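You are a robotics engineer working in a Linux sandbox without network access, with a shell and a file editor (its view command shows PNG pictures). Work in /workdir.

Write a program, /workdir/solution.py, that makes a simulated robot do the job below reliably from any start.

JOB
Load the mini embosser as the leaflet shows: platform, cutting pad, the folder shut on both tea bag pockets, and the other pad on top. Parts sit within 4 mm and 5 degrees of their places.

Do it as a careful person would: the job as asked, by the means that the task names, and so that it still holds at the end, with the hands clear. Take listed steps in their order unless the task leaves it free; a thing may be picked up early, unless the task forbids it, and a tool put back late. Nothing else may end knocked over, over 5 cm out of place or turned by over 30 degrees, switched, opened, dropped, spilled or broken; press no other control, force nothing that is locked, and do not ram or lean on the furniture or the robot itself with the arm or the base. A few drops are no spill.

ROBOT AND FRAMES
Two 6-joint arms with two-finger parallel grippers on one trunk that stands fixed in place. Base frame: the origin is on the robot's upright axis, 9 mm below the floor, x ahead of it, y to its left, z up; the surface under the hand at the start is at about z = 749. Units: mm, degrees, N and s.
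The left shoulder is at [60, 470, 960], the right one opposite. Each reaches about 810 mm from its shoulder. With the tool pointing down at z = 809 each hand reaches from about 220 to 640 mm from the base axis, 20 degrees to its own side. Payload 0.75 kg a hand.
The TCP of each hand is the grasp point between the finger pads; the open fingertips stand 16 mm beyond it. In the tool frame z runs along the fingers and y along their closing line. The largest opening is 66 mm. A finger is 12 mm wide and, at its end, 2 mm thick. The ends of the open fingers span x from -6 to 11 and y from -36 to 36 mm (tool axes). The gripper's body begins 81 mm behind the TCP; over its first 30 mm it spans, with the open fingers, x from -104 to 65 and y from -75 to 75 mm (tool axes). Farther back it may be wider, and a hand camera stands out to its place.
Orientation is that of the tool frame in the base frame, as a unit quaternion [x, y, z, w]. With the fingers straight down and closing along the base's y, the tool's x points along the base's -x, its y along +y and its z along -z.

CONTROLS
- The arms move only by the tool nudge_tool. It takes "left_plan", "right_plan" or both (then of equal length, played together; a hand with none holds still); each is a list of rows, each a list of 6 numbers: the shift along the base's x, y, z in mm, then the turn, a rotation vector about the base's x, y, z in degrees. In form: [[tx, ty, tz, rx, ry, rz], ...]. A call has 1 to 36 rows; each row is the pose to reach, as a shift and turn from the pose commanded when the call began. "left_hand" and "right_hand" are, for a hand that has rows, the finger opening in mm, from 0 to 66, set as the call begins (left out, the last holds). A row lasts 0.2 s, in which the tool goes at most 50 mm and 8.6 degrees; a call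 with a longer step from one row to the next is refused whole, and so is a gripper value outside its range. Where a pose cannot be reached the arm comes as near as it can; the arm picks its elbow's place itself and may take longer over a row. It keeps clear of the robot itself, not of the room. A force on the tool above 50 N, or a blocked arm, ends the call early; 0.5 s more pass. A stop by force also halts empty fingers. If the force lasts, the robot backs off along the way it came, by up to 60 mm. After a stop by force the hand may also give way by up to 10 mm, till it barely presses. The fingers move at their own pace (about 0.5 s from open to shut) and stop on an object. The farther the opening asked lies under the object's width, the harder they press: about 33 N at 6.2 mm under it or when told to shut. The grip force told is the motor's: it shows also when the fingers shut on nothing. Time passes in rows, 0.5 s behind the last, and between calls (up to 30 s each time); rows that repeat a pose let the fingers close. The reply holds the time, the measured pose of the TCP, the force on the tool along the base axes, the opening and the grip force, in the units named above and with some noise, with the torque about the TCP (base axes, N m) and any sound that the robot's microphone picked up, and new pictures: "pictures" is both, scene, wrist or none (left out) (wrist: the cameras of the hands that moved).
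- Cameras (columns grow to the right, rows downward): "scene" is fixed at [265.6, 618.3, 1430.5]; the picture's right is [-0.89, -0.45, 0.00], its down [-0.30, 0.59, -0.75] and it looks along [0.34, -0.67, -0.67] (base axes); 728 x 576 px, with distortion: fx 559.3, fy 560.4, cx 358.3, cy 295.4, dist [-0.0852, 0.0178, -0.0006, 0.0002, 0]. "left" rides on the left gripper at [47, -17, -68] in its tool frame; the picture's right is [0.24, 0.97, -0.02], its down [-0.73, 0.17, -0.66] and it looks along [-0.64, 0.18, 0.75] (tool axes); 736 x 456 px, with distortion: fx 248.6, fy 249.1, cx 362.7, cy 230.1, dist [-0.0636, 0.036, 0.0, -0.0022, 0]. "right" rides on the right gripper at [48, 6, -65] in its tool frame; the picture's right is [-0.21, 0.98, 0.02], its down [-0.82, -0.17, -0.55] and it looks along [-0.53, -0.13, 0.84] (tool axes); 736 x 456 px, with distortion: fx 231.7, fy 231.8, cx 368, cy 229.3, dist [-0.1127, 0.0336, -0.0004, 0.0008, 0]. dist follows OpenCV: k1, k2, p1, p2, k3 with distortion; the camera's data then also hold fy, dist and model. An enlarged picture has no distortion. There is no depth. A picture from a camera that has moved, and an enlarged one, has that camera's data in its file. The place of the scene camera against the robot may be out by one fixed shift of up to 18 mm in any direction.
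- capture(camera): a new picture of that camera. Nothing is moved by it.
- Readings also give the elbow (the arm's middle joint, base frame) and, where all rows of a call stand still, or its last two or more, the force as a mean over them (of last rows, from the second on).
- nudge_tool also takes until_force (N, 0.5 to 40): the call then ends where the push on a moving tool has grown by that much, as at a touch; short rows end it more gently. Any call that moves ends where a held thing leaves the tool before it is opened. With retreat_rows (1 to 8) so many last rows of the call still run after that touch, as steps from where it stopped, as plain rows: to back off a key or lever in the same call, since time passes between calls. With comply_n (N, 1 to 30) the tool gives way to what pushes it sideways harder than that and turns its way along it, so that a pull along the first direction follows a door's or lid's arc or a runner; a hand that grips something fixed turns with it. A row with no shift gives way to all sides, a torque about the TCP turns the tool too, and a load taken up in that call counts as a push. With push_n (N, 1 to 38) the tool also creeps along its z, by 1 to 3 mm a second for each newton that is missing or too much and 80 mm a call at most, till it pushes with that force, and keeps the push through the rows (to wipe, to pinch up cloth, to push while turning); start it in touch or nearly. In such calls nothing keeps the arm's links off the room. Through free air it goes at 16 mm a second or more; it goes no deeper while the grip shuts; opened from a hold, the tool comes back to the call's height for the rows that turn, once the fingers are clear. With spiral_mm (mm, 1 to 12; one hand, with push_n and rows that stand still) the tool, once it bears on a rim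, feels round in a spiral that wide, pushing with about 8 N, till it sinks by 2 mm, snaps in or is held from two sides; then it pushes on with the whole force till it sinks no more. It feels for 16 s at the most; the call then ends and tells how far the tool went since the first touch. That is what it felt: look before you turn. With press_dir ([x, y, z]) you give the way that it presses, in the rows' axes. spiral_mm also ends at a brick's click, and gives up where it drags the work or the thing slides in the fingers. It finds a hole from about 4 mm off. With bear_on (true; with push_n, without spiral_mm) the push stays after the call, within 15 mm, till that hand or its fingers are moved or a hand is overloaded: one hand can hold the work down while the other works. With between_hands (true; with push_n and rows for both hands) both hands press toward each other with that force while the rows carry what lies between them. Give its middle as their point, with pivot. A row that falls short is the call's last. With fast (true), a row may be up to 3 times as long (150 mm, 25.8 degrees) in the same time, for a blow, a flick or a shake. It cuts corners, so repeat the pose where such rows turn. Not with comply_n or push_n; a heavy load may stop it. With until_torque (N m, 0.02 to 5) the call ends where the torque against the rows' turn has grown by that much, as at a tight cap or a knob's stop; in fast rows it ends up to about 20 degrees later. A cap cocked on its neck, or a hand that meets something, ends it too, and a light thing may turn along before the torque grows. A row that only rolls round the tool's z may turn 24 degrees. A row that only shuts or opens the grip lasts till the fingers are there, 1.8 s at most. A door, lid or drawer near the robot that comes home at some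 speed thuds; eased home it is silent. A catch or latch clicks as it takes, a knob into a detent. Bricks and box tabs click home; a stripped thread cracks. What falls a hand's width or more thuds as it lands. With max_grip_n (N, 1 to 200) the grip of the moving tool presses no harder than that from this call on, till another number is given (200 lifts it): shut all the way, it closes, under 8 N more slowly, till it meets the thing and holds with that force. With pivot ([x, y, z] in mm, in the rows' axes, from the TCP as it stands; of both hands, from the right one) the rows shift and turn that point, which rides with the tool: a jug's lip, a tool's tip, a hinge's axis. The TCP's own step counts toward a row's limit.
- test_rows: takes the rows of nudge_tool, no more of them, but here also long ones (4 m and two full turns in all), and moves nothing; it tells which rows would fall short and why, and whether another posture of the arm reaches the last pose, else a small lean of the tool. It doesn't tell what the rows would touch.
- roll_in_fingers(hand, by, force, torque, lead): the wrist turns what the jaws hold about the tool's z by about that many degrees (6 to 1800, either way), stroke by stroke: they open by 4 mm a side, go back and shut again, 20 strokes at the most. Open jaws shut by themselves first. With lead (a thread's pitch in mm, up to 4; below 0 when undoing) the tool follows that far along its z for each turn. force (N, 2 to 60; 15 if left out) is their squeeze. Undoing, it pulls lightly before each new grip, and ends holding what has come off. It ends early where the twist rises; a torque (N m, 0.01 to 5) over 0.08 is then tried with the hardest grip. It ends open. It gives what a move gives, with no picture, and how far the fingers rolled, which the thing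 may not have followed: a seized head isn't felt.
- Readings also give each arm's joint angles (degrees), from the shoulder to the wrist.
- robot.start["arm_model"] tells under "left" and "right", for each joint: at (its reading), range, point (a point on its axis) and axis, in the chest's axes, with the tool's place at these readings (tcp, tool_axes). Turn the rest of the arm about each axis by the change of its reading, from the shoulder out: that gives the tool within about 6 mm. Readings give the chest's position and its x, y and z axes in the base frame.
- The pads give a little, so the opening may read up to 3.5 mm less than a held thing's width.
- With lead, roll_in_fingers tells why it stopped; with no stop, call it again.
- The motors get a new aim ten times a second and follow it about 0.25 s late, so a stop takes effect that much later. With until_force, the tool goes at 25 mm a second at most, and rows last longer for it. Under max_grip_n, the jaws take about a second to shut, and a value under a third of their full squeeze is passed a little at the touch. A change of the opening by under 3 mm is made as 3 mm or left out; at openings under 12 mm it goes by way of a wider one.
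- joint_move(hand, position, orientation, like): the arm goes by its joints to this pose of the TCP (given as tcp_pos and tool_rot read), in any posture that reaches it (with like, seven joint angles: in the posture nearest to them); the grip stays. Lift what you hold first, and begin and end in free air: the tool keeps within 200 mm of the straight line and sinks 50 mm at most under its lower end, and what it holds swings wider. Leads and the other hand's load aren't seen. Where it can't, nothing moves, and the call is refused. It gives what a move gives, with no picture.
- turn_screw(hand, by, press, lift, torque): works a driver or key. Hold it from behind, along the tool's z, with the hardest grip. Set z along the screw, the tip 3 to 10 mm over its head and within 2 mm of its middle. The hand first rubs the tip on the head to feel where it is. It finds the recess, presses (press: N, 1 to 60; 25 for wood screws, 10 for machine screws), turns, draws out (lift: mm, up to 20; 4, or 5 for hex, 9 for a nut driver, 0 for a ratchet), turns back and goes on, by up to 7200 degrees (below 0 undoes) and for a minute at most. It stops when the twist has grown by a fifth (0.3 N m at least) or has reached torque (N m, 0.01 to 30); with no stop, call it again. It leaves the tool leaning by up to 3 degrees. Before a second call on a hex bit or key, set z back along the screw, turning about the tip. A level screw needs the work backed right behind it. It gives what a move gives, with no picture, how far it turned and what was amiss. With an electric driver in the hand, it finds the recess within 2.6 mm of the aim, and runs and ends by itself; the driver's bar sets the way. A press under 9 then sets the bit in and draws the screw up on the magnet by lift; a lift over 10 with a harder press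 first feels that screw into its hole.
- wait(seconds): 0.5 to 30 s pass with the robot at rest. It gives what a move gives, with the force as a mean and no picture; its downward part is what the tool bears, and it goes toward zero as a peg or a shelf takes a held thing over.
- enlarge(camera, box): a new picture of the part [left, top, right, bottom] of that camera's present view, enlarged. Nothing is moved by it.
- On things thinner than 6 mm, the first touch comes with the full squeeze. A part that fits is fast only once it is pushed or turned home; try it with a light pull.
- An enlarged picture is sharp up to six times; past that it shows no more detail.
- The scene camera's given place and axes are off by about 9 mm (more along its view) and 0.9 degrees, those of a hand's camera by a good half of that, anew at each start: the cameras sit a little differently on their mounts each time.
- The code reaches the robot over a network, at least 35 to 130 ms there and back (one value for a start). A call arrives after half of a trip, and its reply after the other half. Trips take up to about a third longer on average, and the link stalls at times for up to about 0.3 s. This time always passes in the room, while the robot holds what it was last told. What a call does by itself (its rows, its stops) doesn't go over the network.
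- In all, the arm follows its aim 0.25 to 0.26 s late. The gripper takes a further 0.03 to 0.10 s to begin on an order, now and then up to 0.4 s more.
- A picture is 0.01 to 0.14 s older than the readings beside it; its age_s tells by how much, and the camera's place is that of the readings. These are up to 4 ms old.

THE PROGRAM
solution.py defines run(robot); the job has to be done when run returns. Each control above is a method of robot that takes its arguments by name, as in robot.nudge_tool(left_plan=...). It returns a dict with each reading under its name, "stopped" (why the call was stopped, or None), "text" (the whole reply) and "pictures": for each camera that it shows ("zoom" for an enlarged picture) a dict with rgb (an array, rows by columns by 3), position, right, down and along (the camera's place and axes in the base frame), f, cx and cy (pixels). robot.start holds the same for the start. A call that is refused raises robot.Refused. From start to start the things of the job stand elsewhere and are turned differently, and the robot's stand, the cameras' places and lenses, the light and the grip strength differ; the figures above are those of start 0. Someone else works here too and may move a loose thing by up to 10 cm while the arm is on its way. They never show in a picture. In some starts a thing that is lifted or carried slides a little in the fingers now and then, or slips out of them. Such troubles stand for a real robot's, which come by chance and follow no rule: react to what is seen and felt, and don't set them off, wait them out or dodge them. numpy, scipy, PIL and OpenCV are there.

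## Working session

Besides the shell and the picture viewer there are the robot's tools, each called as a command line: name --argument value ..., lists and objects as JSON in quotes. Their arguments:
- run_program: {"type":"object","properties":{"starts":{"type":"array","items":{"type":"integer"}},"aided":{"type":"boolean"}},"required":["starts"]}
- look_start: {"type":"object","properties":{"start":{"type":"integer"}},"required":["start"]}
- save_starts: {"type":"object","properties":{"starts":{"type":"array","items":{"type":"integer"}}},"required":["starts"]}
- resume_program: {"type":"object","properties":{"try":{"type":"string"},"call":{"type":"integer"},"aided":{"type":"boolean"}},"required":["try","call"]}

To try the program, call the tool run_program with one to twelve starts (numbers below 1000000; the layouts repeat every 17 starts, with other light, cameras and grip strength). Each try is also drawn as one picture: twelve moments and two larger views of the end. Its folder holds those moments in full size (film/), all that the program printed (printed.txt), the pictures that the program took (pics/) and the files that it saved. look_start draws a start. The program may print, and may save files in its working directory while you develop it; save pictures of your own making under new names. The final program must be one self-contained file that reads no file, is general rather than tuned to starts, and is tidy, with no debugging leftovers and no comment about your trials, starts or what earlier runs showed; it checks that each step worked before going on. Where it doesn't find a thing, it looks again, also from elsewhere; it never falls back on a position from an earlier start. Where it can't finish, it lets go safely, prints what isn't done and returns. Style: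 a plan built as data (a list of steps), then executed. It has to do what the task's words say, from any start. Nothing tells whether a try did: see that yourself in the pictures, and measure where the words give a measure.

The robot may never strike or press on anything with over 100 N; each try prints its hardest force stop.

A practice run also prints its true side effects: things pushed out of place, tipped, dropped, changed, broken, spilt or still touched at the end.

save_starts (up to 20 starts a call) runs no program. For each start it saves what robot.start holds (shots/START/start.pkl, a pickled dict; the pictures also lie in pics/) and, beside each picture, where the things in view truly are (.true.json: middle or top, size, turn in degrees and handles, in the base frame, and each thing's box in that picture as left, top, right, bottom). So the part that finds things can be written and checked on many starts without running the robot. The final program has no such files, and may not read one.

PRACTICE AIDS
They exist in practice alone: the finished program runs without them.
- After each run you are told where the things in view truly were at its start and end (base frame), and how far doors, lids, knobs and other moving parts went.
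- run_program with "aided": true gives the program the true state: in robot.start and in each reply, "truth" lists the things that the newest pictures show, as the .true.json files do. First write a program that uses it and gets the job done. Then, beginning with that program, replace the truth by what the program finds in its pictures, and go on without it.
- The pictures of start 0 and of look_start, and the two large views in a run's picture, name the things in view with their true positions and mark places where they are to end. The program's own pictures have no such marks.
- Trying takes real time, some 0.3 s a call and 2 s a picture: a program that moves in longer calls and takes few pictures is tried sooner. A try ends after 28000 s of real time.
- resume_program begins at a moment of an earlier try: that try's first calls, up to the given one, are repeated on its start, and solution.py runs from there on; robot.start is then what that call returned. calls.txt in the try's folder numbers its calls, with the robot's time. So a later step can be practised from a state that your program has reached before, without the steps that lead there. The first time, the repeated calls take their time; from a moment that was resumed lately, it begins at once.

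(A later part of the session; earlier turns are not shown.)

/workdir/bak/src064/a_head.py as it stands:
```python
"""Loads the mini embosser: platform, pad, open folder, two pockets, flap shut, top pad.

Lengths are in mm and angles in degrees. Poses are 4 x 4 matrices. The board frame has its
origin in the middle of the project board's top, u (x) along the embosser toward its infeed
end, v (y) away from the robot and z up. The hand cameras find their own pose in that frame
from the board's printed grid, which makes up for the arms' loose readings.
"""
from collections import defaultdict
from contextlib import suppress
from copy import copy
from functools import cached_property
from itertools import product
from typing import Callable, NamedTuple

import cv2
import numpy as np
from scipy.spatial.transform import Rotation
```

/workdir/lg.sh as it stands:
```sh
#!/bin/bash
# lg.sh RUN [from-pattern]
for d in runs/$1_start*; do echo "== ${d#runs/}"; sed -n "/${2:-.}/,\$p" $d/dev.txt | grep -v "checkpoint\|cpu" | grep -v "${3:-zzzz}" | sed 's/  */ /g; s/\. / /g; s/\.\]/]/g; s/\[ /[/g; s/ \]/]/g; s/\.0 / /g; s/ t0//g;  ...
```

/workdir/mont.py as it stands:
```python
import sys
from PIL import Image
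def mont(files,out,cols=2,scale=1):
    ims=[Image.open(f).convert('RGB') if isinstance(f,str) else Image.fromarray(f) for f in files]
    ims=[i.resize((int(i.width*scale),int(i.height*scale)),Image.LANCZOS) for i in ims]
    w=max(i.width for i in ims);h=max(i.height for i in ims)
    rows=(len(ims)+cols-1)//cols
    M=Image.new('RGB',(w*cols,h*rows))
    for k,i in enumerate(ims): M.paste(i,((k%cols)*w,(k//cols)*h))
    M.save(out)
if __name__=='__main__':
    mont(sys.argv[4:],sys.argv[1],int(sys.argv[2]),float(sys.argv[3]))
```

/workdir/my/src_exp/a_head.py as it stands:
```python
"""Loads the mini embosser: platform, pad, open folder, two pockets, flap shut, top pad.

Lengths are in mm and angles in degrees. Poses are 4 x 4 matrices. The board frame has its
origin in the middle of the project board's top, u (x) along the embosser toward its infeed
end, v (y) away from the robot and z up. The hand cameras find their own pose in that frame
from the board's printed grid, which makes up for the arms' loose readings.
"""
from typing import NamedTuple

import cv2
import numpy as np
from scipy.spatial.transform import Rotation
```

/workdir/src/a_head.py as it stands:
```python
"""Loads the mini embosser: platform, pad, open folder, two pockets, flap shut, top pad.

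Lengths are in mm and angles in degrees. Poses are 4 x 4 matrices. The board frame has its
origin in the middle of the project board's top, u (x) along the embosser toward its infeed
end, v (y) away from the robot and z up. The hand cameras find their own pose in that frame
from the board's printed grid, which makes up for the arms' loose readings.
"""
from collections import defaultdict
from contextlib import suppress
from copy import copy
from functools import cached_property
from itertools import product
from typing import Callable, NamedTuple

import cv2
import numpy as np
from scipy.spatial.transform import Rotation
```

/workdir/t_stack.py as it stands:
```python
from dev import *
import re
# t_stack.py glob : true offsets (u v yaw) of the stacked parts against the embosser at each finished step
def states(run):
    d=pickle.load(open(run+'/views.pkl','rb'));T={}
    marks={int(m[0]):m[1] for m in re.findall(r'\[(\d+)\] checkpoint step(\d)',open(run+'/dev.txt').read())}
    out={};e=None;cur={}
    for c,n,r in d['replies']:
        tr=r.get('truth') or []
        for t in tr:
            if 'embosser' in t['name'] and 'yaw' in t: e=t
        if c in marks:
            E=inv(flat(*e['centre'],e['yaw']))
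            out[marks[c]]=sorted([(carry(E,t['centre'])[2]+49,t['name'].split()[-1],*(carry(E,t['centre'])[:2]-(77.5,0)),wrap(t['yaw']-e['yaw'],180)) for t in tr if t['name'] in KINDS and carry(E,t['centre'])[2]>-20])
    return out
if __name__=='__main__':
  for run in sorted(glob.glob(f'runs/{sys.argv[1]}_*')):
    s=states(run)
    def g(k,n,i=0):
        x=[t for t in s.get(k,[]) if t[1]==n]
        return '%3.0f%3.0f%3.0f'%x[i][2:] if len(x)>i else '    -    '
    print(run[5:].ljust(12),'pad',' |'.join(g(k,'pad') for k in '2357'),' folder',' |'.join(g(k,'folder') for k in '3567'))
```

```bash
cd /workdir && cat src/i_bench.py && cat devlog.py devrun.py lq.sh fin.py t_bias.py
```

```text
# ---------------------------------------------------------------- looking round the board

FROM_ABOVE = (0, 12, 24, 36)        # by how much a look may come from the robot's side, the best first


class Bench:
    """Both arms, what is in their way, and where the loose parts were last seen."""

    # Where each hand looks from at first, as (u, v, z, yaw, lean, roll), the postures well apart.
    ROUNDS = {"left": ((-235, -100, 130, 180, 30, 0), (-260, -60, 100, 140, 15, 0), (-235, -100, 110, 90, 10, 0),
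                       (-235, -110, 100, 10, 0, 0), (-235, -100, 90, 190, 30, 15), (-235, -115, 70, 180, 35, 0)),
              "right": ((220, -50, 130, 0, 30, 0), (240, 100, 120, 0, 30, 15), (180, 20, 110, 90, 0, 0),
                        (50, 50, 130, -10, 45, 15), (-60, -100, 100, 0, 40, 10), (40, -100, 80, 0, 35, 0),
                        (220, -60, 70, 0, 42, 0))}

    def __init__(self, robot):
        self.left, self.right = Arm(robot, "left"), Arm(robot, "right")
        self.loose = defaultdict(list)      # for each kind, the poses of those that still lie about
        self.laid = defaultdict(list)       # and of those on the stack
        self.stands = []        # where parts lay raised on sticks, with their kinds
        self.bed = np.eye(4)    # the embosser's frame: the board's, shifted along with the embosser
        self.looks = defaultdict(list)      # at the stack, one before each step with that kind
        self.mishaps = defaultdict(int)     # with each kind; they call for more views
        self.flap_up = False
        self.holder = None      # while a part is held: the arm, where it may let go, and its least opening

    def note_laid(self, kind, frame):
        self.laid[kind].append(frame)
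        del self.loose[kind][:1]

    def note_shift(self, shift):
        """The folder has moved, with the pockets in it."""
        for kind in (FOLDER, POCKET):
            self.laid[kind] = [shift @ frame for frame in self.laid[kind]]

    def floor_under(self, kind, frame, tip):
        """How low the fingers may go beside a part."""
        fingers = carry(tip, [(0, side * WIDE_OPEN / 2, 0) for side in (-1, -.6, .6, 1)]) * (1, 1, 0)
        if inside(fingers, EMBOSSER[0], 8).any():
            return max(frame[2, 3] - kind.thickness + .3, RAIL_TOP + 1)
        return -.5

    def let_go(self, kind):
        """After a mishap: puts back what a hand may still hold, opens the hands and draws them back."""
        self.mishaps[kind] += 1
        if self.holder is not None:
            (arm, put_back, least), self.holder = self.holder, None
            self.loose[kind].insert(0, arm.tip)
            if arm.opening > least:
                with suppress(Trouble):
                    arm.swing(shifted(put_back, z=15), arm.tip[2, 3] + 10)
                    arm.move(put_back, step=8)
        for arm in (self.right, self.left):
            with suppress(Trouble):
                arm.jaws(min(arm.opening + 12, WIDE_OPEN))
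                arm.draw_back(*((0, 0, 15) - 25 * arm.tip[:3, 2]))
        self.park(self.left)

    def obstacles(self):
        top = max((frame[2, 3] for frames in self.laid.values() for frame in frames), default=0)
        boxes = [*EMBOSSER, LEAFLET, ((-400, -400, -50), (500, 400, 8)),
                 ((STACK_U - 73, BED_V - 29, 0), (STACK_U + 73, BED_V + 29, top))]
        if self.flap_up:
            boxes.append(((STACK_U - 68, BED_V + 25, 0), (STACK_U + 68, BED_V + 34, top + 59)))
        return boxes

    def highest(self, start, end, radius):
        """The top of the highest thing on the board within that radius of a straight way."""
        way = np.linspace(start[:2, 3], end[:2, 3], 20)
        return max(high[2] for low, high in self.obstacles()
                   if (low, high) != LEAFLET and norm(way - way.clip(low[:2], high[:2])).min() < radius)

    def fits(self, arm, tip):
        """Whether the arm can take a pose with its hand touching nothing. The robot itself goes by its readings."""
        joints = None if any(inside(carry(tip, HAND), box, 5).any() for box in self.obstacles()) else arm.posture(tip)
        return joints is not None and not any(inside(carry(hand, HAND), STAND, margin).any() for hand, margin in (
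            (inv(arm.model.base) @ tip, 0), (arm.chain.forward(joints) @ pose(TIP), arm.berth)))

    @staticmethod
    def grazes_embosser(tip, opening):
        back = np.add(FINGER_BACK, (0, opening / 2, 0))
        fingers = carry(tip, np.vstack([back, back * (1, -1, 1)])).clip((-np.inf, -np.inf, 1))
        return any(inside(fingers, box).any() for box in EMBOSSER)

    def follow_board(self, view):
        """Makes up for the loose board having been shifted, as a view of it shows."""
        found = find_camera(view, view.frame, (15, 3))
        shift = np.eye(4) if found is None else levelled(found[0] @ inv(view.frame), 0)
        if norm(shift[:2, 3]) > .9 or abs(yaw_of(shift)) > .4:
            view.frame = shift @ view.frame
            for arm in (self.left, self.right):
                arm.model.shift_board(shift)

    def travel(self, arm, goal, **options):
        """Takes an empty hand to a pose, high over whatever stands on its way."""
        here = arm.tip
        if norm(between(here, goal)[:2]) < 40 and norm(between(here, goal)[3:]) < 25 and not self.near_embosser(goal):
            return arm.move(goal, **options)
        floor = 125 if self.near_embosser(here) or self.near_embosser(goal) else 65
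        if here[2, 3] < floor - 15:
            arm.draw_back(0, -10, floor - 10 - here[2, 3])
        return arm.swing(goal, floor, **options)

    @staticmethod
    def near_embosser(frame):
        return frame[1, 3] > -10 and -260 < frame[0, 3] < 135

    def look_at(self, arm, point, farther=0.0, rolls=FROM_ABOVE):
        """A view of a point between the open fingers, from above or by one of these angles toward the robot."""
        yaw, side = (0, 1) if arm is self.right else (180, -1)
        askew = max(0, side * np.degrees(unit(arm.model.mount[:3, 3])[1]))
        for roll, lean in product(rolls, (42, 30, 15, 0)):
            axes = tip_pose((0, 0, 0), yaw, lean, side * (roll + askew))[:3, :3]
            upward = unit(axes @ arm.model.mount[:3, 3])
            height = max(55, .48 * arm.focal - 95) + farther
            if self.near_embosser(pose(point)):
                height = max(height, (122 - point[2]) / upward[2])
            goal = pose(point + upward * height, axes)
            if self.fits(arm, goal):
                return self.travel(arm, goal, grip=WIDE_OPEN, look=True)
        raise Trouble(f"the {arm.side} hand cannot look at {np.round(point)}")

    def inspect(self, rolls=FROM_ABOVE):
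        """A view of the stack in the embosser's frame; it also tells where board and embosser stand now."""
        view = self.look_at(self.right, (STACK_U, BED_V, 50.0), rolls=rolls)
        self.follow_board(view)
        if rolls == FROM_ABOVE:
            seen = see_bed(view, self.bed)
            if seen is None:
                seen = see_bed(self.look_at(self.right, np.array(COVER_LIP), 30), self.bed)
            if seen is None:
                raise Trouble("the embosser is not to be seen")
            self.bed = seen
        view.frame = inv(self.bed) @ view.frame
        return view

    def go_round(self, arm):
        """Views of one hand's side of the board; the first round also calibrates the arm."""
        stops = [tip_pose(stop[:3], *stop[3:]) for stop in self.ROUNDS[arm.side]]
        toward_middle = -np.sign(stops[0][0, 3])
        for along, across in ((60, 60), (120, 40), (40, 0), (-20, 90), (60, 130), (140, 110)):
            first = shifted(stops[0], toward_middle * along, across, 25)
            if not arm.model.sightings and arm.posture(first) is not None:
                arm.swing(first, 150, grip=WIDE_OPEN, look=True)
        if not arm.model.sightings:
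            raise Trouble(f"the {arm.side} hand's camera does not find the board")
        views = [arm.swing(stop, 125, grip=WIDE_OPEN, look=True) for stop in stops if arm.posture(stop) is not None]
        arm.model.add_fingers(views)
        return views

    def survey(self):
        """Looks over the whole board and notes where the loose parts lie."""
        self.park(self.right)
        views = self.go_round(self.left)
        self.park(self.left)
        self.loose[FOLDER] = self.lying(views, FOLDER, (-170, -20), (200, 180))
        views = self.go_round(self.right)
        for kind in (PLATFORM, PAD, POCKET):
            self.loose[kind] = self.lying(views, kind, (110, 0), (280, 200))
        self.stands += [(kind, frame) for kind, frames in self.loose.items() for frame in frames
                        if frame[2, 3] > kind.thickness + 5]

    def park(self, arm):
        if arm.model.sightings:
            self.travel(arm, tip_pose((-340, -70, 180), 160, 10) if arm is self.left else tip_pose((170, -70, 170), 0, 25))

    def lying(self, views, kind, middle, half, levels=()):
        """The parts of a kind that show in a region, but for those already laid."""
        frames = search(views, kind, middle, half, sorted({kind.thickness, max(kind.thickness, 12), *levels}))
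        return [frame for frame in frames if all(norm(between(frame, other)[:2]) > 20 for other in self.laid[kind])]

    def find(self, arm, kind):
        """Goes and looks for a loose part, first where one was last seen; gives its pose and the views."""
        for again in (False, True):
            if again:
                self.survey()
            while self.loose[kind]:
                last, views = self.loose[kind][0], []
                point = np.r_[last[:2, 3], min(last[2, 3], 25)]
                levels = (30, 45) if self.near_embosser(last) else ()
                for aside, farther, half in ((0, 0, 110), (45, 20, 150), (-20, 70, 190)):
                    views.append(self.look_at(arm, point + (aside, 0, 0), farther))
                    frames = self.lying(views, kind, point[:2], (half, half), levels)
                    if frames and len(views) > self.mishaps[kind] % 3:
                        self.loose[kind][0] = min(frames, key=lambda frame: norm(frame[:2, 3] - point[:2]))
                        return self.loose[kind][0], views
                self.loose[kind].pop(0)
        raise Missing(f"no {kind.name} is to be seen")



# ---- development logging (never part of the final program)
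import pickle, traceback, time
np.set_printoptions(precision=2, suppress=True, linewidth=200)
DEV = {"views": [], "calls": 0, "log": open("dev.txt", "w"), "replies": []}
def say(*a):
    print(f"[{DEV['calls']}]", *a, file=DEV["log"], flush=True)
class Logged:
    def __init__(self, robot):
        self._r = robot; self.start = robot.start; self.Refused = robot.Refused
    def __getattr__(self, name):
        f = getattr(self._r, name)
        def call(**k):
            DEV["calls"] += 1
            r = f(**k)
            DEV["last"] = r
            DEV["replies"].append((DEV["calls"], name, {a: b for a, b in r.items() if a not in ("pictures",)}))
            t = r.get("text", "")
            if r.get("stopped") or "sound" in t or "hear" in t: say("!!", r.get("stopped"), [l for l in t.splitlines() if "sound" in l or "hear" in l])
            return r
        return call
_picture = Arm.picture
def _logged_picture(self, reply):
    v = _picture(self, reply)
    p = reply["pictures"][self.side]
    v.call = DEV["calls"]
    DEV["views"].append(dict(call=DEV["calls"], side=self.side, pic={a: b for a, b in p.items() if a != "rgb"}, frame=v.frame, tip=v.tip,
        joints=v.joints, opening=v.opening, located=v.located, clear=np.packbits(v.clear), truth=reply.get("truth"),
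        jpg=cv2.imencode(".png", np.asarray(p["rgb"])[..., :3])[1]))
    return v
Arm.picture = _logged_picture
def dev_run(body, robot):
    t = time.process_time()
    try: body(Logged(robot))
    except Exception:
        say(traceback.format_exc()); print(traceback.format_exc()[-400:])
    finally:
        say("cpu", time.process_time() - t)
        pickle.dump(dict(views=DEV["views"], replies=DEV["replies"], start={a: b for a, b in robot.start.items() if a != "pictures"}), open("views.pkl", "wb"))

def checkpoint(name, *arms):
    out = []
    for a in arms:
        d = {k: v for k, v in vars(a).items() if k not in ("robot", "chain", "model")}
        out.append((d, vars(a.chain), {k: v for k, v in vars(a.model).items() if k != "chain"}))
    pickle.dump(out, open(name + ".ckpt", "wb")); say("checkpoint", name)
def restore(robot, path):
    arms = []
    for d, c, m in pickle.load(open(path, "rb")):
        a = Arm.__new__(Arm); vars(a).update(d); a.robot = robot
        a.chain = Chain.__new__(Chain); vars(a.chain).update(c)
        a.model = Calibration.__new__(Calibration); vars(a.model).update(m); a.model.chain = a.chain
        arms.append(a)
    return arms

# ---- development: log the steps against the truth (never part of the final program)
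import builtins
def print(*a, **k):
    if 'file' in k: return builtins.print(*a, **k)
    say('PRINT', *a)
DEV['T'] = {}
def true_now(name, near=None):
    st = DEV['start'].get('truth')
    if not st: return ''
    b = [t for t in st if 'board' in t['name']][0]; B = inv(flat(*b['centre'], b['yaw']))
    for c, n, r in DEV['replies'][::-1]:
        ts = [t for t in r.get('truth') or [] if name in t['name']]
        if ts:
            t = ts[0] if near is None else min(ts, key=lambda t: norm(carry(B, t['centre']) - near[:3, 3]))
            return f"TRUE{carry(B, t['centre']).round()} {wrap(t['yaw'] - b['yaw']) if 'yaw' in t else ''} t{t.get('tilt', '')} {t.get('now', '')}"
def tname(kind): return {'folder': 'embossing folder'}.get(kind.name, kind.name)
def fs(f): return None if f is None else f"{f[:3, 3].round(1)} {yaw_of(f):.1f} t{tilt_of(f):.0f}"
def wrapf(name, after):
    f = globals()[name]
    def g(*a, **k):
        r = f(*a, **k); after(r, *a); return r
    g.__name__ = name; globals()[name] = g
wrapf('take', lambda r, bench, kind, lying, *a: say('took', kind.name, fs(lying), true_now(tname(kind), lying), 'open', bench.right.opening, bench.right.squeeze, 'held', r[0][:3, 3]))
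wrapf('in_hand', lambda r, arm, view, kind, held, seen: say(' hand', (r[:3, 3] - held[:3, 3]).round(1), 'droop 0', fs(view.tip @ inv(r)), true_now(tname(kind), view.tip)))
wrapf('scoop', lambda r, bench, folder, *a: say('scooped', fs(folder), '->', fs(bench.left.tip @ inv(r)), true_now('embossing folder')))
wrapf('check_pinch', lambda r, arm: say(' pinch', arm.side, arm.opening, fs(arm.tip @ inv(pose(HINGE) @ FLAP_PINCH) @ pose((0, 56.3, -1))) if arm.side == 'right' else '', true_now('flap')))
wrapf('measure_pinch', lambda r, bench: say('measured', between(FLAP_PINCH, r).round(1), fs(bench.right.tip @ inv(r) @ pose((0, 28.5, -1))), true_now('flap')))
wrapf('drag', lambda r, bench, arm, a, b: say('slid', *([] if arm is bench.right else [fs(a), fs(b), true_now('embossing folder')])))
for _n in ('see_part', 'see_layer', 'see_open_folder', 'see_shut_folder', 'see_stack'):
    wrapf(_n, lambda r, bench, step, b, a: say('CHECK', step.kind.name, fs(r), true_now(tname(step.kind), step.place), true_now('flap') if bench.flap_up else '', true_now('embossing folder') if step is PLAN[-1] else ''))
PLAN = [s._replace(**{k: globals()[getattr(s, k).__name__] for k in ('act', 'check', 'mend')}) if isinstance(s, Step) else s for s in PLAN]
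def save_bench(name, bench):
    checkpoint(name, bench.left, bench.right)
    pickle.dump({k: v for k, v in dict(loose={a.name: b for a, b in bench.loose.items()}, laid={a.name: b for a, b in bench.laid.items()}, stands=[(a.name, b) for a, b in bench.stands], flap_up=bench.flap_up).items()}, open(name + '.bench', 'wb'))
wrapf('work_at', lambda r, bench, step: save_bench(f'step{sum(map(len, bench.laid.values()))}', bench))
def load_bench(robot, name):
    bench = Bench.__new__(Bench); K = {k.name: k for k in (PLATFORM, PAD, FOLDER, FLAP, POCKET)}
    bench.left, bench.right = restore(robot, name + '.ckpt'); d = pickle.load(open(name + '.bench', 'rb'))
    bench.loose, bench.laid = (defaultdict(list, {K[a]: b for a, b in d[w].items()}) for w in ('loose', 'laid'))
    bench.stands = [(K[a], b) for a, b in d['stands']]; bench.flap_up = d['flap_up']; bench.holder = None; bench.bed = np.eye(4); bench.looks = defaultdict(list); bench.mishaps = defaultdict(int)
    return bench
RESUME = None
def resumed(robot):
    bench = load_bench(robot, RESUME)
    for step in PLAN[2 + int(RESUME[-1]):]: step.carry_out(bench)
STOP = 8
_run = run
def run(robot):
    DEV['start'] = robot.start
    del PLAN[2 + STOP:]
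    dev_run(resumed if RESUME else _run, robot)
#!/bin/bash
# very compact log
./lg.sh $1 "${2:-.}" "pinch \|hand \[\|took\|scooped\|measured \[\|heard: thud\|CHECK [a-z]* None" | sed 's/CHECK //; s/ T\[[^]]* 7[6-9]\] t/ f/; s/stopped in row [0-9]* //; s/; the commanded.*//; s/ [45][0-9]\.[0-9]\]/]/; s/ [345][0-9]\]/]/g; s/PRINT [^:]*: /P /' | cut -c1-90 | tr '\n' '|' | sed 's/==/\n==/g'; echo
from dev import *
import re
# fin.py RUN : final true offsets (u v yaw) of all parts, from the last aided reply
from t_stack import states
for run in sorted(glob.glob(f'runs/{sys.argv[1]}_*')):
    s=states(run)
    for k in sys.argv[2] if len(sys.argv)>2 else '8':
        x=s.get(k,[]);x=[(t[0],t[1],t[2]-31.4*np.sign(t[2])*(t[1]=="pocket"),*t[3:]) for t in x];w=max([norm(np.array(t[2:4])) for t in x]+[0])
        print(run[9:],k,' '.join('%s(%.0f %.0f %.0f)'%(t[1][:3],*t[2:]) for t in x).replace('-0 ','0 ').replace('-0)','0)'),'worst %.1f'%w)
from dev import *
from t_stack import states
from collections import defaultdict
S=defaultdict(list)
for run in sorted(sum((glob.glob(f'runs/{r}_*') for r in sys.argv[1:]),[])):
    s=states(run)
    for k,x in s.items():
        if k=='8' and len(x)<6: continue
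        pads=[t for t in x if t[1]=='pad'];fo=[t for t in x if t[1]=='folder']
        for t in x:
            n=t[1]
            if n=='pad': n='pad%d'%pads.index(t)
            e=np.array(t[2:])
            if n=='pocket':
                side=np.sign(e[0]);n='poc%+d'%side
                if fo:
                    r=inv(flat(fo[0][2],fo[0][3],0,fo[0][4]))@flat(e[0],e[1],0,e[2]);S[n+'rel',k].append([r[0,3]-31.4*side,r[1,3],yaw_of(r)])
                e[0]-=31.4*side
            S[n,k].append(e)
for (n,k),v in sorted(S.items()):
    if k in {'platform':'18','pad0':'2368','folder':'3568','pad1':'78'}.get(n,'568'): print(n,k,len(v),np.mean(v,0).round(1),np.std(v,0).round(1))
```

```bash
cd /workdir && ./lq.sh 064 2>&1 | cut -c1-1200; python3 fin.py 064 568
```

```text
== 064_start76|[25] slid [-235.7 -118.4 15.1] -13.7 [-243.5 -118.4 15.1] -13.7 T[-236 -119 13] -14 |[34] slid [-236.7 -118.1 15.2] -13.8 [-243.5 -118.1 15.2] -13.8 T[-236 -119 13] -14 |[43] slid [-236.9 -118.2 15.3] -13.9 [-243.6 -118.2 15.3] -13.9 T[-237 -119 13] -14 |[95] platform [14.8 76] 0.1 T[16 76] 0 |[119] pad [16 75] 0 T[17 75] 0 |[159] folder [14 74.8] 0 T[15 75] 0 f 88.1 |[183] pocket [-16.7 74.6] -3.8 T[-16 75] -4 f 88.1 |[193] slid|[196] pocket [-15.3 72.3] -2.8 T[-15 73] -3 f 88.1 |[217] pocket [46.7 74.2] 0.4 T[48 74] 0 f 88.1 |[231] flap [15 82.2] -4.5 T[17 80] t -0 |[237] slid|[239] flap [15 74.2] -2.2 T[18 72] t -0 |[265] pad [13.5 75.5] 0 T[14 76] 0 |[275] pad [12.5 75.5] -0.8 T[14 75] 0 T[18 74] -1 |
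== 064_start77|[25] slid [-232.8 -115.7 14.9] -2.9 [-239.6 -115.7 14.9] -2.9 T[-239 -116 13] -3 |[48] platform [14.9 75.2] 0.2 T[14 75] 0 |[70] pad [15.5 74.5] 0 T[15 75] 0 |[104] folder [16 77.3] 0 T[15 76] 0 f 86.5 |[124] pocket [-15.4 76.3] -0.3 T[-16 76] 0 f 86.5 |[151] pocket [47.5 75.9] 0.8 T[46 76] 1 f 86.5 |[163] flap [15 79.1] -0.8 T[15 78] t -0 |[190] pad [15.5 75.5] 0 T[15 75] 0 |[202] pad [15.5 75] 0 T[15 75] 0 T[15 76] 0 |
== 064_start79|[26] slid [-233.3 -114.5 14.5] -170.9 [-241.6 -83.6 14.5] -170.9 T[-237 -100 14] -171 |[34] slid [-237.5 -100.7 14.3] -170.6 [-241.7 -83.6 14.3] -170.6 T[-240 -87 14] -171 |[78] platform [15.2 73.9] -0.1 T[15 74] -1 |[99] pad [14.5 75] 0.8 T[15 75] 0 |[147] folder [13.5 73.8] -0.8 T[14 74] -1 f 88.6 |[169] pocket [-15.1 74.3] -2.3 T[-15 74] -3 f 88.6 |[193] pocket [46.1 72] -0.3 T[46 72] 0 f 88.6 |[206] flap [15 74.1] -1.5 T[14 74] t -0 |[236] pad [14 75] 0 T[15 74] 0 |[251] pad [14.5 75.5] 0.8 T[15 74] 0 T[14 74] -1 |
== 064_start80|[71] platform [15.1 75.6] -0.1 T[16 75] 0 |[93] pad [15 74.5] 0 T[16 75] 0 |[135] folder [16 75.8] -0.8 T[16 75] -1 f 93.4 |[156] pocket [-15.4 74.3] -0.4 T[-16 75] -1 f 93.4 |[179] pocket [49 76.2] -4.1 T[49 76] -4 f 93.4 |[193] flap [15 77.1] -0.8 T[16 77] t -0 |[212] pad [14.5 75.5] 0 T[15 75] 0 |[224] pad [14.5 75.5] 0 T[15 75] 0 T[16 76] -1 |
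== 064_start81|[73] platform [17.2 74.8] 0.3 T[17 75] 0 |[102] pad [13.5 75.5] 0.8 T[14 75] 0 |[139] folder [15 76.8] -0.8 T[15 75] -1 f 92.1 |[159] pocket [-15.2 77.2] 3.2 T[-15 77] 3 f 92.1 |[165] slid|[168] pocket [-15.1 74.8] 1.6 T[-15 74] 1 f 92.1 |[190] pocket [46.7 70.4] -2.9 T[47 70] -4 f 92.1 |[203] flap [14.5 77.1] -8.2 T[14 76] t -0 |[208] slid|[210] flap [13.9 76.1] -6.7 T[14 75] t -0 |[219] slid|[221] flap [15.9 74] -6 T[16 73] t -0 |[227] slid|[229] flap [15 75] -3.7 T[15 74] t -0 |[250] pad [14 76] 0 T[14 76] 0 |[264] pad [14 75.5] 0 T[14 75] 0 T[15 74] 0 |
== 064_start82|[25] slid [-229.3 -118.3 14.4] -165 [-244.1 -84.1 14.4] -165 T[-238 -102 13] -164 |[34] slid [-237.7 -102.3 14.4] -164.6 [-244.3 -84.2 14.4] -164.6 T[-244 -93 13] -164 |[86] platform [16 73.7] 0.1 T[15 74] 0 |[107] pad [14.5 74.5] 0 T[15 74] 0 |[151] folder [13.5 75.8] 0.8 T[13 75] 1 f 91.1 |[172] pocket [-17.4 73.2] 0.2 T[-18 73] 0 f 91.1 |[200] pocket [44.6 75.5] 0.9 T[44 75] 1 f 91.1 |[214] flap [15 77.6] 0 T[13 77] t -0 |[243] pad [16.5 75] 0.8 T[16 75] 1 |[258] pad [16.5 75.5] 0.8 T[16 75] 1 T[13 76] 0 |
== 064_start83|[26] slid [-232.5 -119.2 15.1] -164.8 [-244.2 -84.2 15.1] -164.8 T[-244 -85 13] -165 |[39] slid|[85] platform [14.9 75.5] 0.1 T[15 76] 0 |[113] pad [16.5 75.5] 0 T[17 75] 0 |[158] folder [14 74.3] 1.5 T[14 74] 0 f 90.4 |[183] pocket [-17.7 71.9] 3.9 T[-18 71] 4 f 90.4 |[208] pocket [45.7 75.2] 1.2 T[46 75] 1 f 90.4 |[221] flap [15 75.1] 1.5 T[14 75] t -0 |[234] !! (right hand): the held thing left the tool|[234] P the right arm did not get there: (right hand): the held thing left the tool; the c|[244] pad None T[17 75] 0 |[268] pad [16.5 74] 0 T[16 74] 0 |[279] pad [16 74.5] 0 T[16 75] 0 T[14 75] 0 |
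== 064_start84|[27] P the platform is no longer where it was|[78] platform [15.5 74.6] 0 T[15 75] 0 |[91] !! (right hand): the held thing left the tool|[91] P the right arm did not get there: (right hand): the held thing left the tool; the co|[101] pad None T[220 2 11] -1 |[121] pad [14.5 75.5] 0 T[15 75] 0 |[158] folder [14.5 74.8] 0 T[14 74] 0 f 91.7 |[181] pocket [-15.1 76.5] -2.4 T[-16 76] -2 f 91.7 |[193] P the pocket is not in the hand|[227] pocket [46.2 74.5] 0.5 T[46 74] 1 f 91.7 |[241] flap [15 75.1] -0.8 T[14 75] t -0 |[247] P the pad is no longer where it was|[255] pad None T[15 75] 0 |[281] pad [16 76.5] 0.8 T[16 75] 1 |[294] pad [15.5 75.5] 0 T[15 75] 0 T[14 75] -1 |
== 064_start85|[27] slid [-235.2 -116.7 14.3] -178.1 [-239.4 -83.2 14.3] -178.1 T[-237 -91 13] -178 |[79] platform [14.9 74.4] 0.3 T[16 75] 0 |[100] pad [14.5 75.5] 0 T[16 76] 0 |[146] folder [14.5 76.8] 0 T[16 76] 0 f 89.6 |[170] pocket [-18.1 74.5] 0.5 T[-17 75] 0 f 89.6 |[189] pocket [45.7 75.8] 0.9 T[47 75] 0 f 89.6 |[202] flap [15 76.1] 0.8 T[16 76] t -0 |[222] P the fingers do not hold the pad|[232] pad None T[16 78] 0 |[256] pad [14.5 75.5] 0.8 T[16 76] 0 |[269] pad [13.5 76] 0.8 T[15 76] 0 T[15 75] 0 |
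== 064_start90|[41] platform [15.7 74.2] 0 T[15 75] 0 |[61] pad [14.5 75.5] 0 T[14 75] 0 |[97] folder [15 76.3] 0 T[15 76] 0 f 86.8 |[118] pocket [-13.6 75.9] -1.6 T[-15 76] -2 f 86.8 |[144] pocket [46 74.1] -0.9 T[45 74] -1 f 86.8 |[157] flap [15 79.1] -2.3 T[13 79] t -0 |[168] !! (right hand): the held thing left the tool|[168] P the right arm did not get there: (right hand): the held thing left the tool; the c|[178] pad None T[14 76] -1 |[201] pad [13 76] 0 T[13 75] 0 |[217] pad [13 77] 0 T[13 77] 0 T[13 77] -1 |
== 064_start95|[31] slid [-233.9 -112.7 14.4] 170.8 [-238.1 -83.6 14.4] 170.8 T[-236 -85 14] 171 |[90] platform [15.3 76.2] 0.1 T[17 76] 0 |[116] pad [12.5 78] 0 T[14 77] 0 |[123] slid|[125] pad [13 77] 0.8 T[14 76] 0 |[171] folder [15 72.3] 0 T[15 73] 0 f 86.7 |[194] pocket [-15.2 72.6] -4.3 T[-15 73] -5 f 86.7 |[200] slid|[203] pocket [-16.3 71.2] -3.2 T[-16 71] -4 f 86.7 |[225] pocket [46 72.1] 0.1 T[46 71] 0 f 86.7 |[236] flap [15 73.1] 0 T[15 74] t -0 |[261] pad [14 79.5] 0.8 T[15 78] 0 |[273] pad [12.5 76.5] -1.5 T[14 75] -3 T[15 74] 0 |
== 064_start99|[27] slid [-229.5 -118.3 14.5] -165.1 [-244 -84.1 14.5] -165.1 T[-240 -92 13] -164 |[35] slid [-239.9 -91.5 14.2] -164.2 [-244.5 -84.2 14.2] -164.2 T[-243 -86 13] -163 |[44] P the platform is no longer where it was|[103] platform [15.8 74.4] -0.1 T[15 74] 0 |[124] pad [15 75] 0.8 T[14 74] 0 |[161] folder [14 76.3] 0 T[14 75] 0 f 90.6 |[183] pocket [-15.8 74.8] 0.5 T[-17 74] 1 f 90.6 |[202] pocket [46.2 76.5] -0.1 T[46 76] 0 f 90.6 |[215] flap [15 77.6] -0.8 T[13 77] t -0 |[239] pad [12.5 77.5] 0.8 T[13 77] 0 |[254] pad [12.5 74.5] 0 T[13 74] 0 T[14 75] -2 |
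start76 5 pla(0 1 0) pad(1 0 0) fol(0 -3 1) poc(0 -3 -3) poc(0 -1 0) worst 2.8
start76 6 pla(0 1 0) pad(1 0 0) fol(1 -3 -1) poc(2 -2 -5) poc(1 -2 -2) worst 3.1
start76 8 pla(0 0 0) pad(1 -1 0) fol(2 -1 -1) poc(1 0 -5) poc(1 -1 -2) pad(-2 -1 0) worst 2.6
start77 5 pla(0 0 0) pad(1 1 -2) fol(1 0 0) poc(1 0 0) poc(1 0 1) worst 1.4
start77 6 pla(0 0 0) pad(1 1 -2) fol(1 2 0) poc(1 3 -1) poc(1 3 0) worst 3.0
start77 8 pla(0 -1 0) pad(1 -1 -2) fol(1 0 0) poc(1 1 0) poc(1 1 1) pad(1 -1 0) worst 1.5
start79 5 pla(0 -1 -1) pad(0 -1 0) fol(-1 -1 -1) poc(1 -1 -3) poc(-1 -3 0) worst 3.4
start79 6 pla(0 -1 -1) pad(0 -1 0) fol(-1 -1 -1) poc(1 0 -3) poc(-1 -3 -1) worst 3.4
start79 8 pla(0 -1 -1) pad(0 0 0) fol(-1 -1 -1) poc(1 0 -3) poc(-1 -3 -1) pad(0 -1 0) worst 3.4
start80 5 pla(1 0 0) pad(1 -1 0) fol(1 0 -1) poc(1 0 -1) poc(3 1 -4) worst 2.9
start80 6 pla(1 0 0) pad(1 -1 0) fol(1 2 -2) poc(0 2 -1) poc(3 3 -5) worst 4.3
start80 8 pla(1 0 0) pad(1 0 0) fol(1 1 -1) poc(1 1 0) poc(3 2 -5) pad(0 0 0) worst 3.6
start81 5 pla(2 0 0) pad(-1 0 0) fol(0 -3 -1) poc(1 -1 1) poc(1 -5 -4) worst 5.3
start81 6 pla(2 0 0) pad(-1 0 0) fol(0 -1 0) poc(1 1 2) poc(0 -2 -3) worst 2.3
start81 8 pla(2 0 0) pad(-1 0 0) fol(0 -1 0) poc(1 1 2) poc(0 -2 -3) pad(-1 0 0) worst 2.3
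start82 5 pla(0 -1 0) pad(0 -1 0) fol(-2 0 1) poc(-2 -2 0) poc(-2 0 1) worst 2.9
start82 6 pla(0 -1 0) pad(0 -1 0) fol(-2 2 -1) poc(-3 1 -1) poc(-4 2 0) worst 4.1
start82 8 pla(0 -1 0) pad(0 0 0) fol(-2 1 0) poc(-3 1 -1) poc(-4 2 0) pad(1 0 1) worst 4.1
start83 5 pla(0 1 0) pad(2 0 0) fol(-2 -1 0) poc(-2 -4 4) poc(-1 0 1) worst 4.3
start83 6 pla(0 1 0) pad(2 0 0) fol(-1 0 0) poc(-2 -2 3) poc(-2 1 0) worst 2.8
start83 8 pla(0 0 0) pad(2 0 0) fol(-1 0 0) poc(-2 -2 3) poc(-2 0 0) pad(1 0 0) worst 2.8
start84 5 pla(0 0 0) pad(0 0 0) fol(0 -1 0) poc(1 1 -2) poc(0 -1 1) worst 1.3
start84 6 pla(0 0 0) pad(0 0 0) fol(0 0 -1) poc(1 2 -3) poc(0 -1 0) worst 2.2
start84 8 pla(0 -1 0) pad(0 -1 0) fol(0 0 -1) poc(1 2 -3) poc(-1 -1 0) pad(0 0 0) worst 2.2
start85 5 pla(-1 -2 0) pad(0 2 0) fol(0 -1 0) poc(-2 -2 0) poc(-1 -1 0) worst 2.6
start85 6 pla(-1 -2 0) pad(0 2 0) fol(0 -1 0) poc(-2 -2 0) poc(-1 -1 1) worst 2.6
start85 8 pla(0 -1 -1) pad(-1 -1 0) fol(-2 -2 0) poc(-3 -3 0) poc(-1 -2 0) pad(-1 -1 0) worst 4.0
start90 5 pla(1 0 0) pad(0 1 -1) fol(1 1 0) poc(2 1 -2) poc(-1 -1 -1) worst 2.0
start90 6 pla(1 0 0) pad(0 1 -1) fol(-2 4 -2) poc(1 5 -4) poc(-2 1 -3) worst 4.7
start90 8 pla(1 1 0) pad(0 1 -1) fol(-2 2 -1) poc(1 4 -3) poc(-2 0 -3) pad(-2 2 0) worst 3.7
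start95 5 pla(1 0 0) pad(-2 -2 0) fol(-1 -3 0) poc(0 -5 -4) poc(-1 -4 0) worst 5.0
start95 6 pla(1 0 0) pad(-2 -2 0) fol(-1 -2 0) poc(0 -3 -4) poc(-1 -3 -1) worst 3.5
start95 8 pla(0 0 0) pad(-3 0 0) fol(-1 -2 0) poc(-1 -2 -4) poc(-2 -2 -1) pad(-2 -1 -3) worst 3.3
start99 5 pla(0 -1 0) pad(0 -1 0) fol(-1 0 0) poc(-1 -1 1) poc(0 1 0) worst 1.5
start99 6 pla(0 -1 0) pad(-1 -1 0) fol(-2 2 -2) poc(-1 2 0) poc(-2 2 -2) worst 3.0
start99 8 pla(0 -1 0) pad(-1 -1 0) fol(-1 0 -2) poc(-1 0 0) poc(-1 1 -2) pad(-2 -1 0) worst 2.3
```

```bash
cd /workdir && cat t_stack.py dev.py | head -120; ls runs | tail -5; ls runs/064_start82 
```

```text
from dev import *
import re
# t_stack.py glob : true offsets (u v yaw) of the stacked parts against the embosser at each finished step
def states(run):
    d=pickle.load(open(run+'/views.pkl','rb'));T={}
    marks={int(m[0]):m[1] for m in re.findall(r'\[(\d+)\] checkpoint step(\d)',open(run+'/dev.txt').read())}
    out={};e=None;cur={}
    for c,n,r in d['replies']:
        tr=r.get('truth') or []
        for t in tr:
            if 'embosser' in t['name'] and 'yaw' in t: e=t
        if c in marks:
            E=inv(flat(*e['centre'],e['yaw']))
            out[marks[c]]=sorted([(carry(E,t['centre'])[2]+49,t['name'].split()[-1],*(carry(E,t['centre'])[:2]-(77.5,0)),wrap(t['yaw']-e['yaw'],180)) for t in tr if t['name'] in KINDS and carry(E,t['centre'])[2]>-20])
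    return out
if __name__=='__main__':
  for run in sorted(glob.glob(f'runs/{sys.argv[1]}_*')):
    s=states(run)
    def g(k,n,i=0):
        x=[t for t in s.get(k,[]) if t[1]==n]
        return '%3.0f%3.0f%3.0f'%x[i][2:] if len(x)>i else '    -    '
    print(run[5:].ljust(12),'pad',' |'.join(g(k,'pad') for k in '2357'),' folder',' |'.join(g(k,'folder') for k in '3567'))
import glob,pickle,json,time,sys
from mont import mont
for _f in ['src/a_head.py']+[f for f in sorted(glob.glob('src/*.py')) if f!='src/a_head.py']:
    exec(compile(open(_f).read(),_f,'exec'))
np.set_printoptions(precision=2,suppress=True,linewidth=200)
def board_of(truth):
    b=[t for t in truth if 'board' in t['name']][0]
    return flat(*b['centre'],b['yaw'])
def u8(a,g=1): return np.clip(a*g,0,255).astype(np.uint8)
def reading(r,h): return pose(r[h+'_tcp_pos'],Rotation.from_quat(r[h+'_tool_rot']).as_matrix())
def draw(v,probes,im=None,col=(255,0,0),r=8):
    if im is None: im=u8(255*(v.rgb/255)**.7)
    pts=probes[:,0] if np.ndim(probes)==3 else probes
    for p in v.pixels(pts):
        if p[0]>-100: cv2.circle(im,tuple(np.round(p*8).astype(int).tolist()),r,col,-1,cv2.LINE_AA,3)
    return im
def load_views(run):
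    d=pickle.load(open(sorted(glob.glob(f'runs/{run}*/views.pkl'),key=len)[0] if '/' not in run else run,'rb'));out=[]
    for m in d['views']:
        out.append(Lazy(m))
    return out,d
class Lazy:
    def __init__(s,m): s.m=m; s.call=m['call']; s.side=m['side']
    def __call__(s):
        m=s.m;v=View(dict(m['pic'],rgb=cv2.imdecode(m['jpg'],1)))
        for k in('call','side','frame','tip','joints','opening','located','truth'): setattr(v,k,m[k])
        v.clear=np.unpackbits(m['clear'])[:v.rows*v.cols].reshape(v.rows,v.cols).astype(bool)
        return v
def fake_arm(s,side):
    class Rb: pass
    rb=Rb();rb.start=pickle.load(open(f'shots/{s}/start.pkl','rb'));T={}
    for c in('scene','left','right'):
        for t in json.load(open(f'shots/{s}/pics/000_{c}.true.json'))['things']: T[t['name']]=t
    b=T['grey project board'];R=Arm(rb,side);R.model.board=flat(*b['centre'],b['yaw']);R.T=T
    return R
KINDS={'mini platform':'PLATFORM','mini cutting pad':'PAD','mini embossing folder':'FOLDER','small tea bag pocket':'POCKET'}
def truths(truth,d):
    b=[t for t in d['start']['truth'] if 'board' in t['name']][0];B=inv(flat(*b['centre'],b['yaw']));out=[]
    for t in truth or []:
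        if t['name'] in KINDS:
            k=globals()[KINDS[t['name']]];c=carry(B,t['centre'])
            out.append((k,flat(c[0],c[1],c[2]+k.thickness/2,wrap(t['yaw']-b['yaw']))@pose((0,.7*(k is FOLDER),0)),t['tilt']))
    return out
def rect(v,P,hu,hv,cell=.4):
    im,ok=v.from_above(P,hu,hv,cell);return u8(im*(.4+.6*ok[...,None]))[::-1].copy()
def arms_of(run,step):
    exec(open('devlog.py').read().split('def restore')[1].join(['def restore','']),globals())
    return restore(None,sorted(glob.glob(f'runs/{run}*/step{step}.ckpt'),key=len)[0])
064_start84
064_start85
064_start90
064_start95
064_start99
calls.txt
dev.txt
film
film.png
pics
printed.txt
solution.py
step1.bench
step1.ckpt
step2.bench
step2.ckpt
step3.bench
step3.ckpt
step4.bench
step4.ckpt
step5.bench
step5.ckpt
step6.bench
step6.ckpt
step7.bench
step7.ckpt
step8.bench
step8.ckpt
views.pkl
```

```bash
cd /workdir && cat t_land.py
```

```text
import glob,re,sys,numpy as np
np.set_printoptions(precision=2,suppress=True,linewidth=200)
R=[]
for pat in sys.argv[1:]:
  for p in sorted(glob.glob(f'runs/{pat}*/dev.txt')):
    step=0;F=None;fresh=False;hand=None
    for l in open(p):
        m=re.search(r'checkpoint step(\d)',l)
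        if m: step=int(m[1])
        m=re.search(r'CHECK folder \[(.*?)\] (\S+)',l)
        if m: F=np.r_[np.array(m[1].split(),float)[:2]-(15,75.7),float(m[2])]
        if 'took pocket' in l: fresh=True;tilt=float(re.search(r' t(\d+)',l)[1])
        if 'PRINT' in l: fresh=False
        m=re.search(r'droop 0 \[(.*?)\] (\S+) t\d+ TRUE\[(.*?)\] (\S+) t(\d+)',l)
        if m: hand=np.r_[np.array(m[3].split(),float)-np.array(m[1].split(),float),float(m[5])]
        m=re.search(r'CHECK pocket \[(.*?)\] (\S+)',l)
        if m and fresh and F is not None:
            fresh=False;e=np.r_[np.array(m[1].split(),float)[:2]-(15+31.4*(2*step-7),75),float(m[2])]-F/2
            R.append((int(p[5:8]),int(p.split('start')[1].split('/')[0]),step,*e,*hand,tilt))
R=np.array(R);ok=(R[:,8]<8)&(abs(R[:,5])<6.5)
for s in(3,4):
    X=R[ok&(R[:,2]==s)];print(s,len(X),X[:,3:].mean(0),X[:,3:].std(0))
print(np.corrcoef(R[ok][:,3:].T)[:3]);print(R[(np.hypot(R[:,3],R[:,4]-.7)>3)|(abs(R[:,5]-.7)>4)])
```

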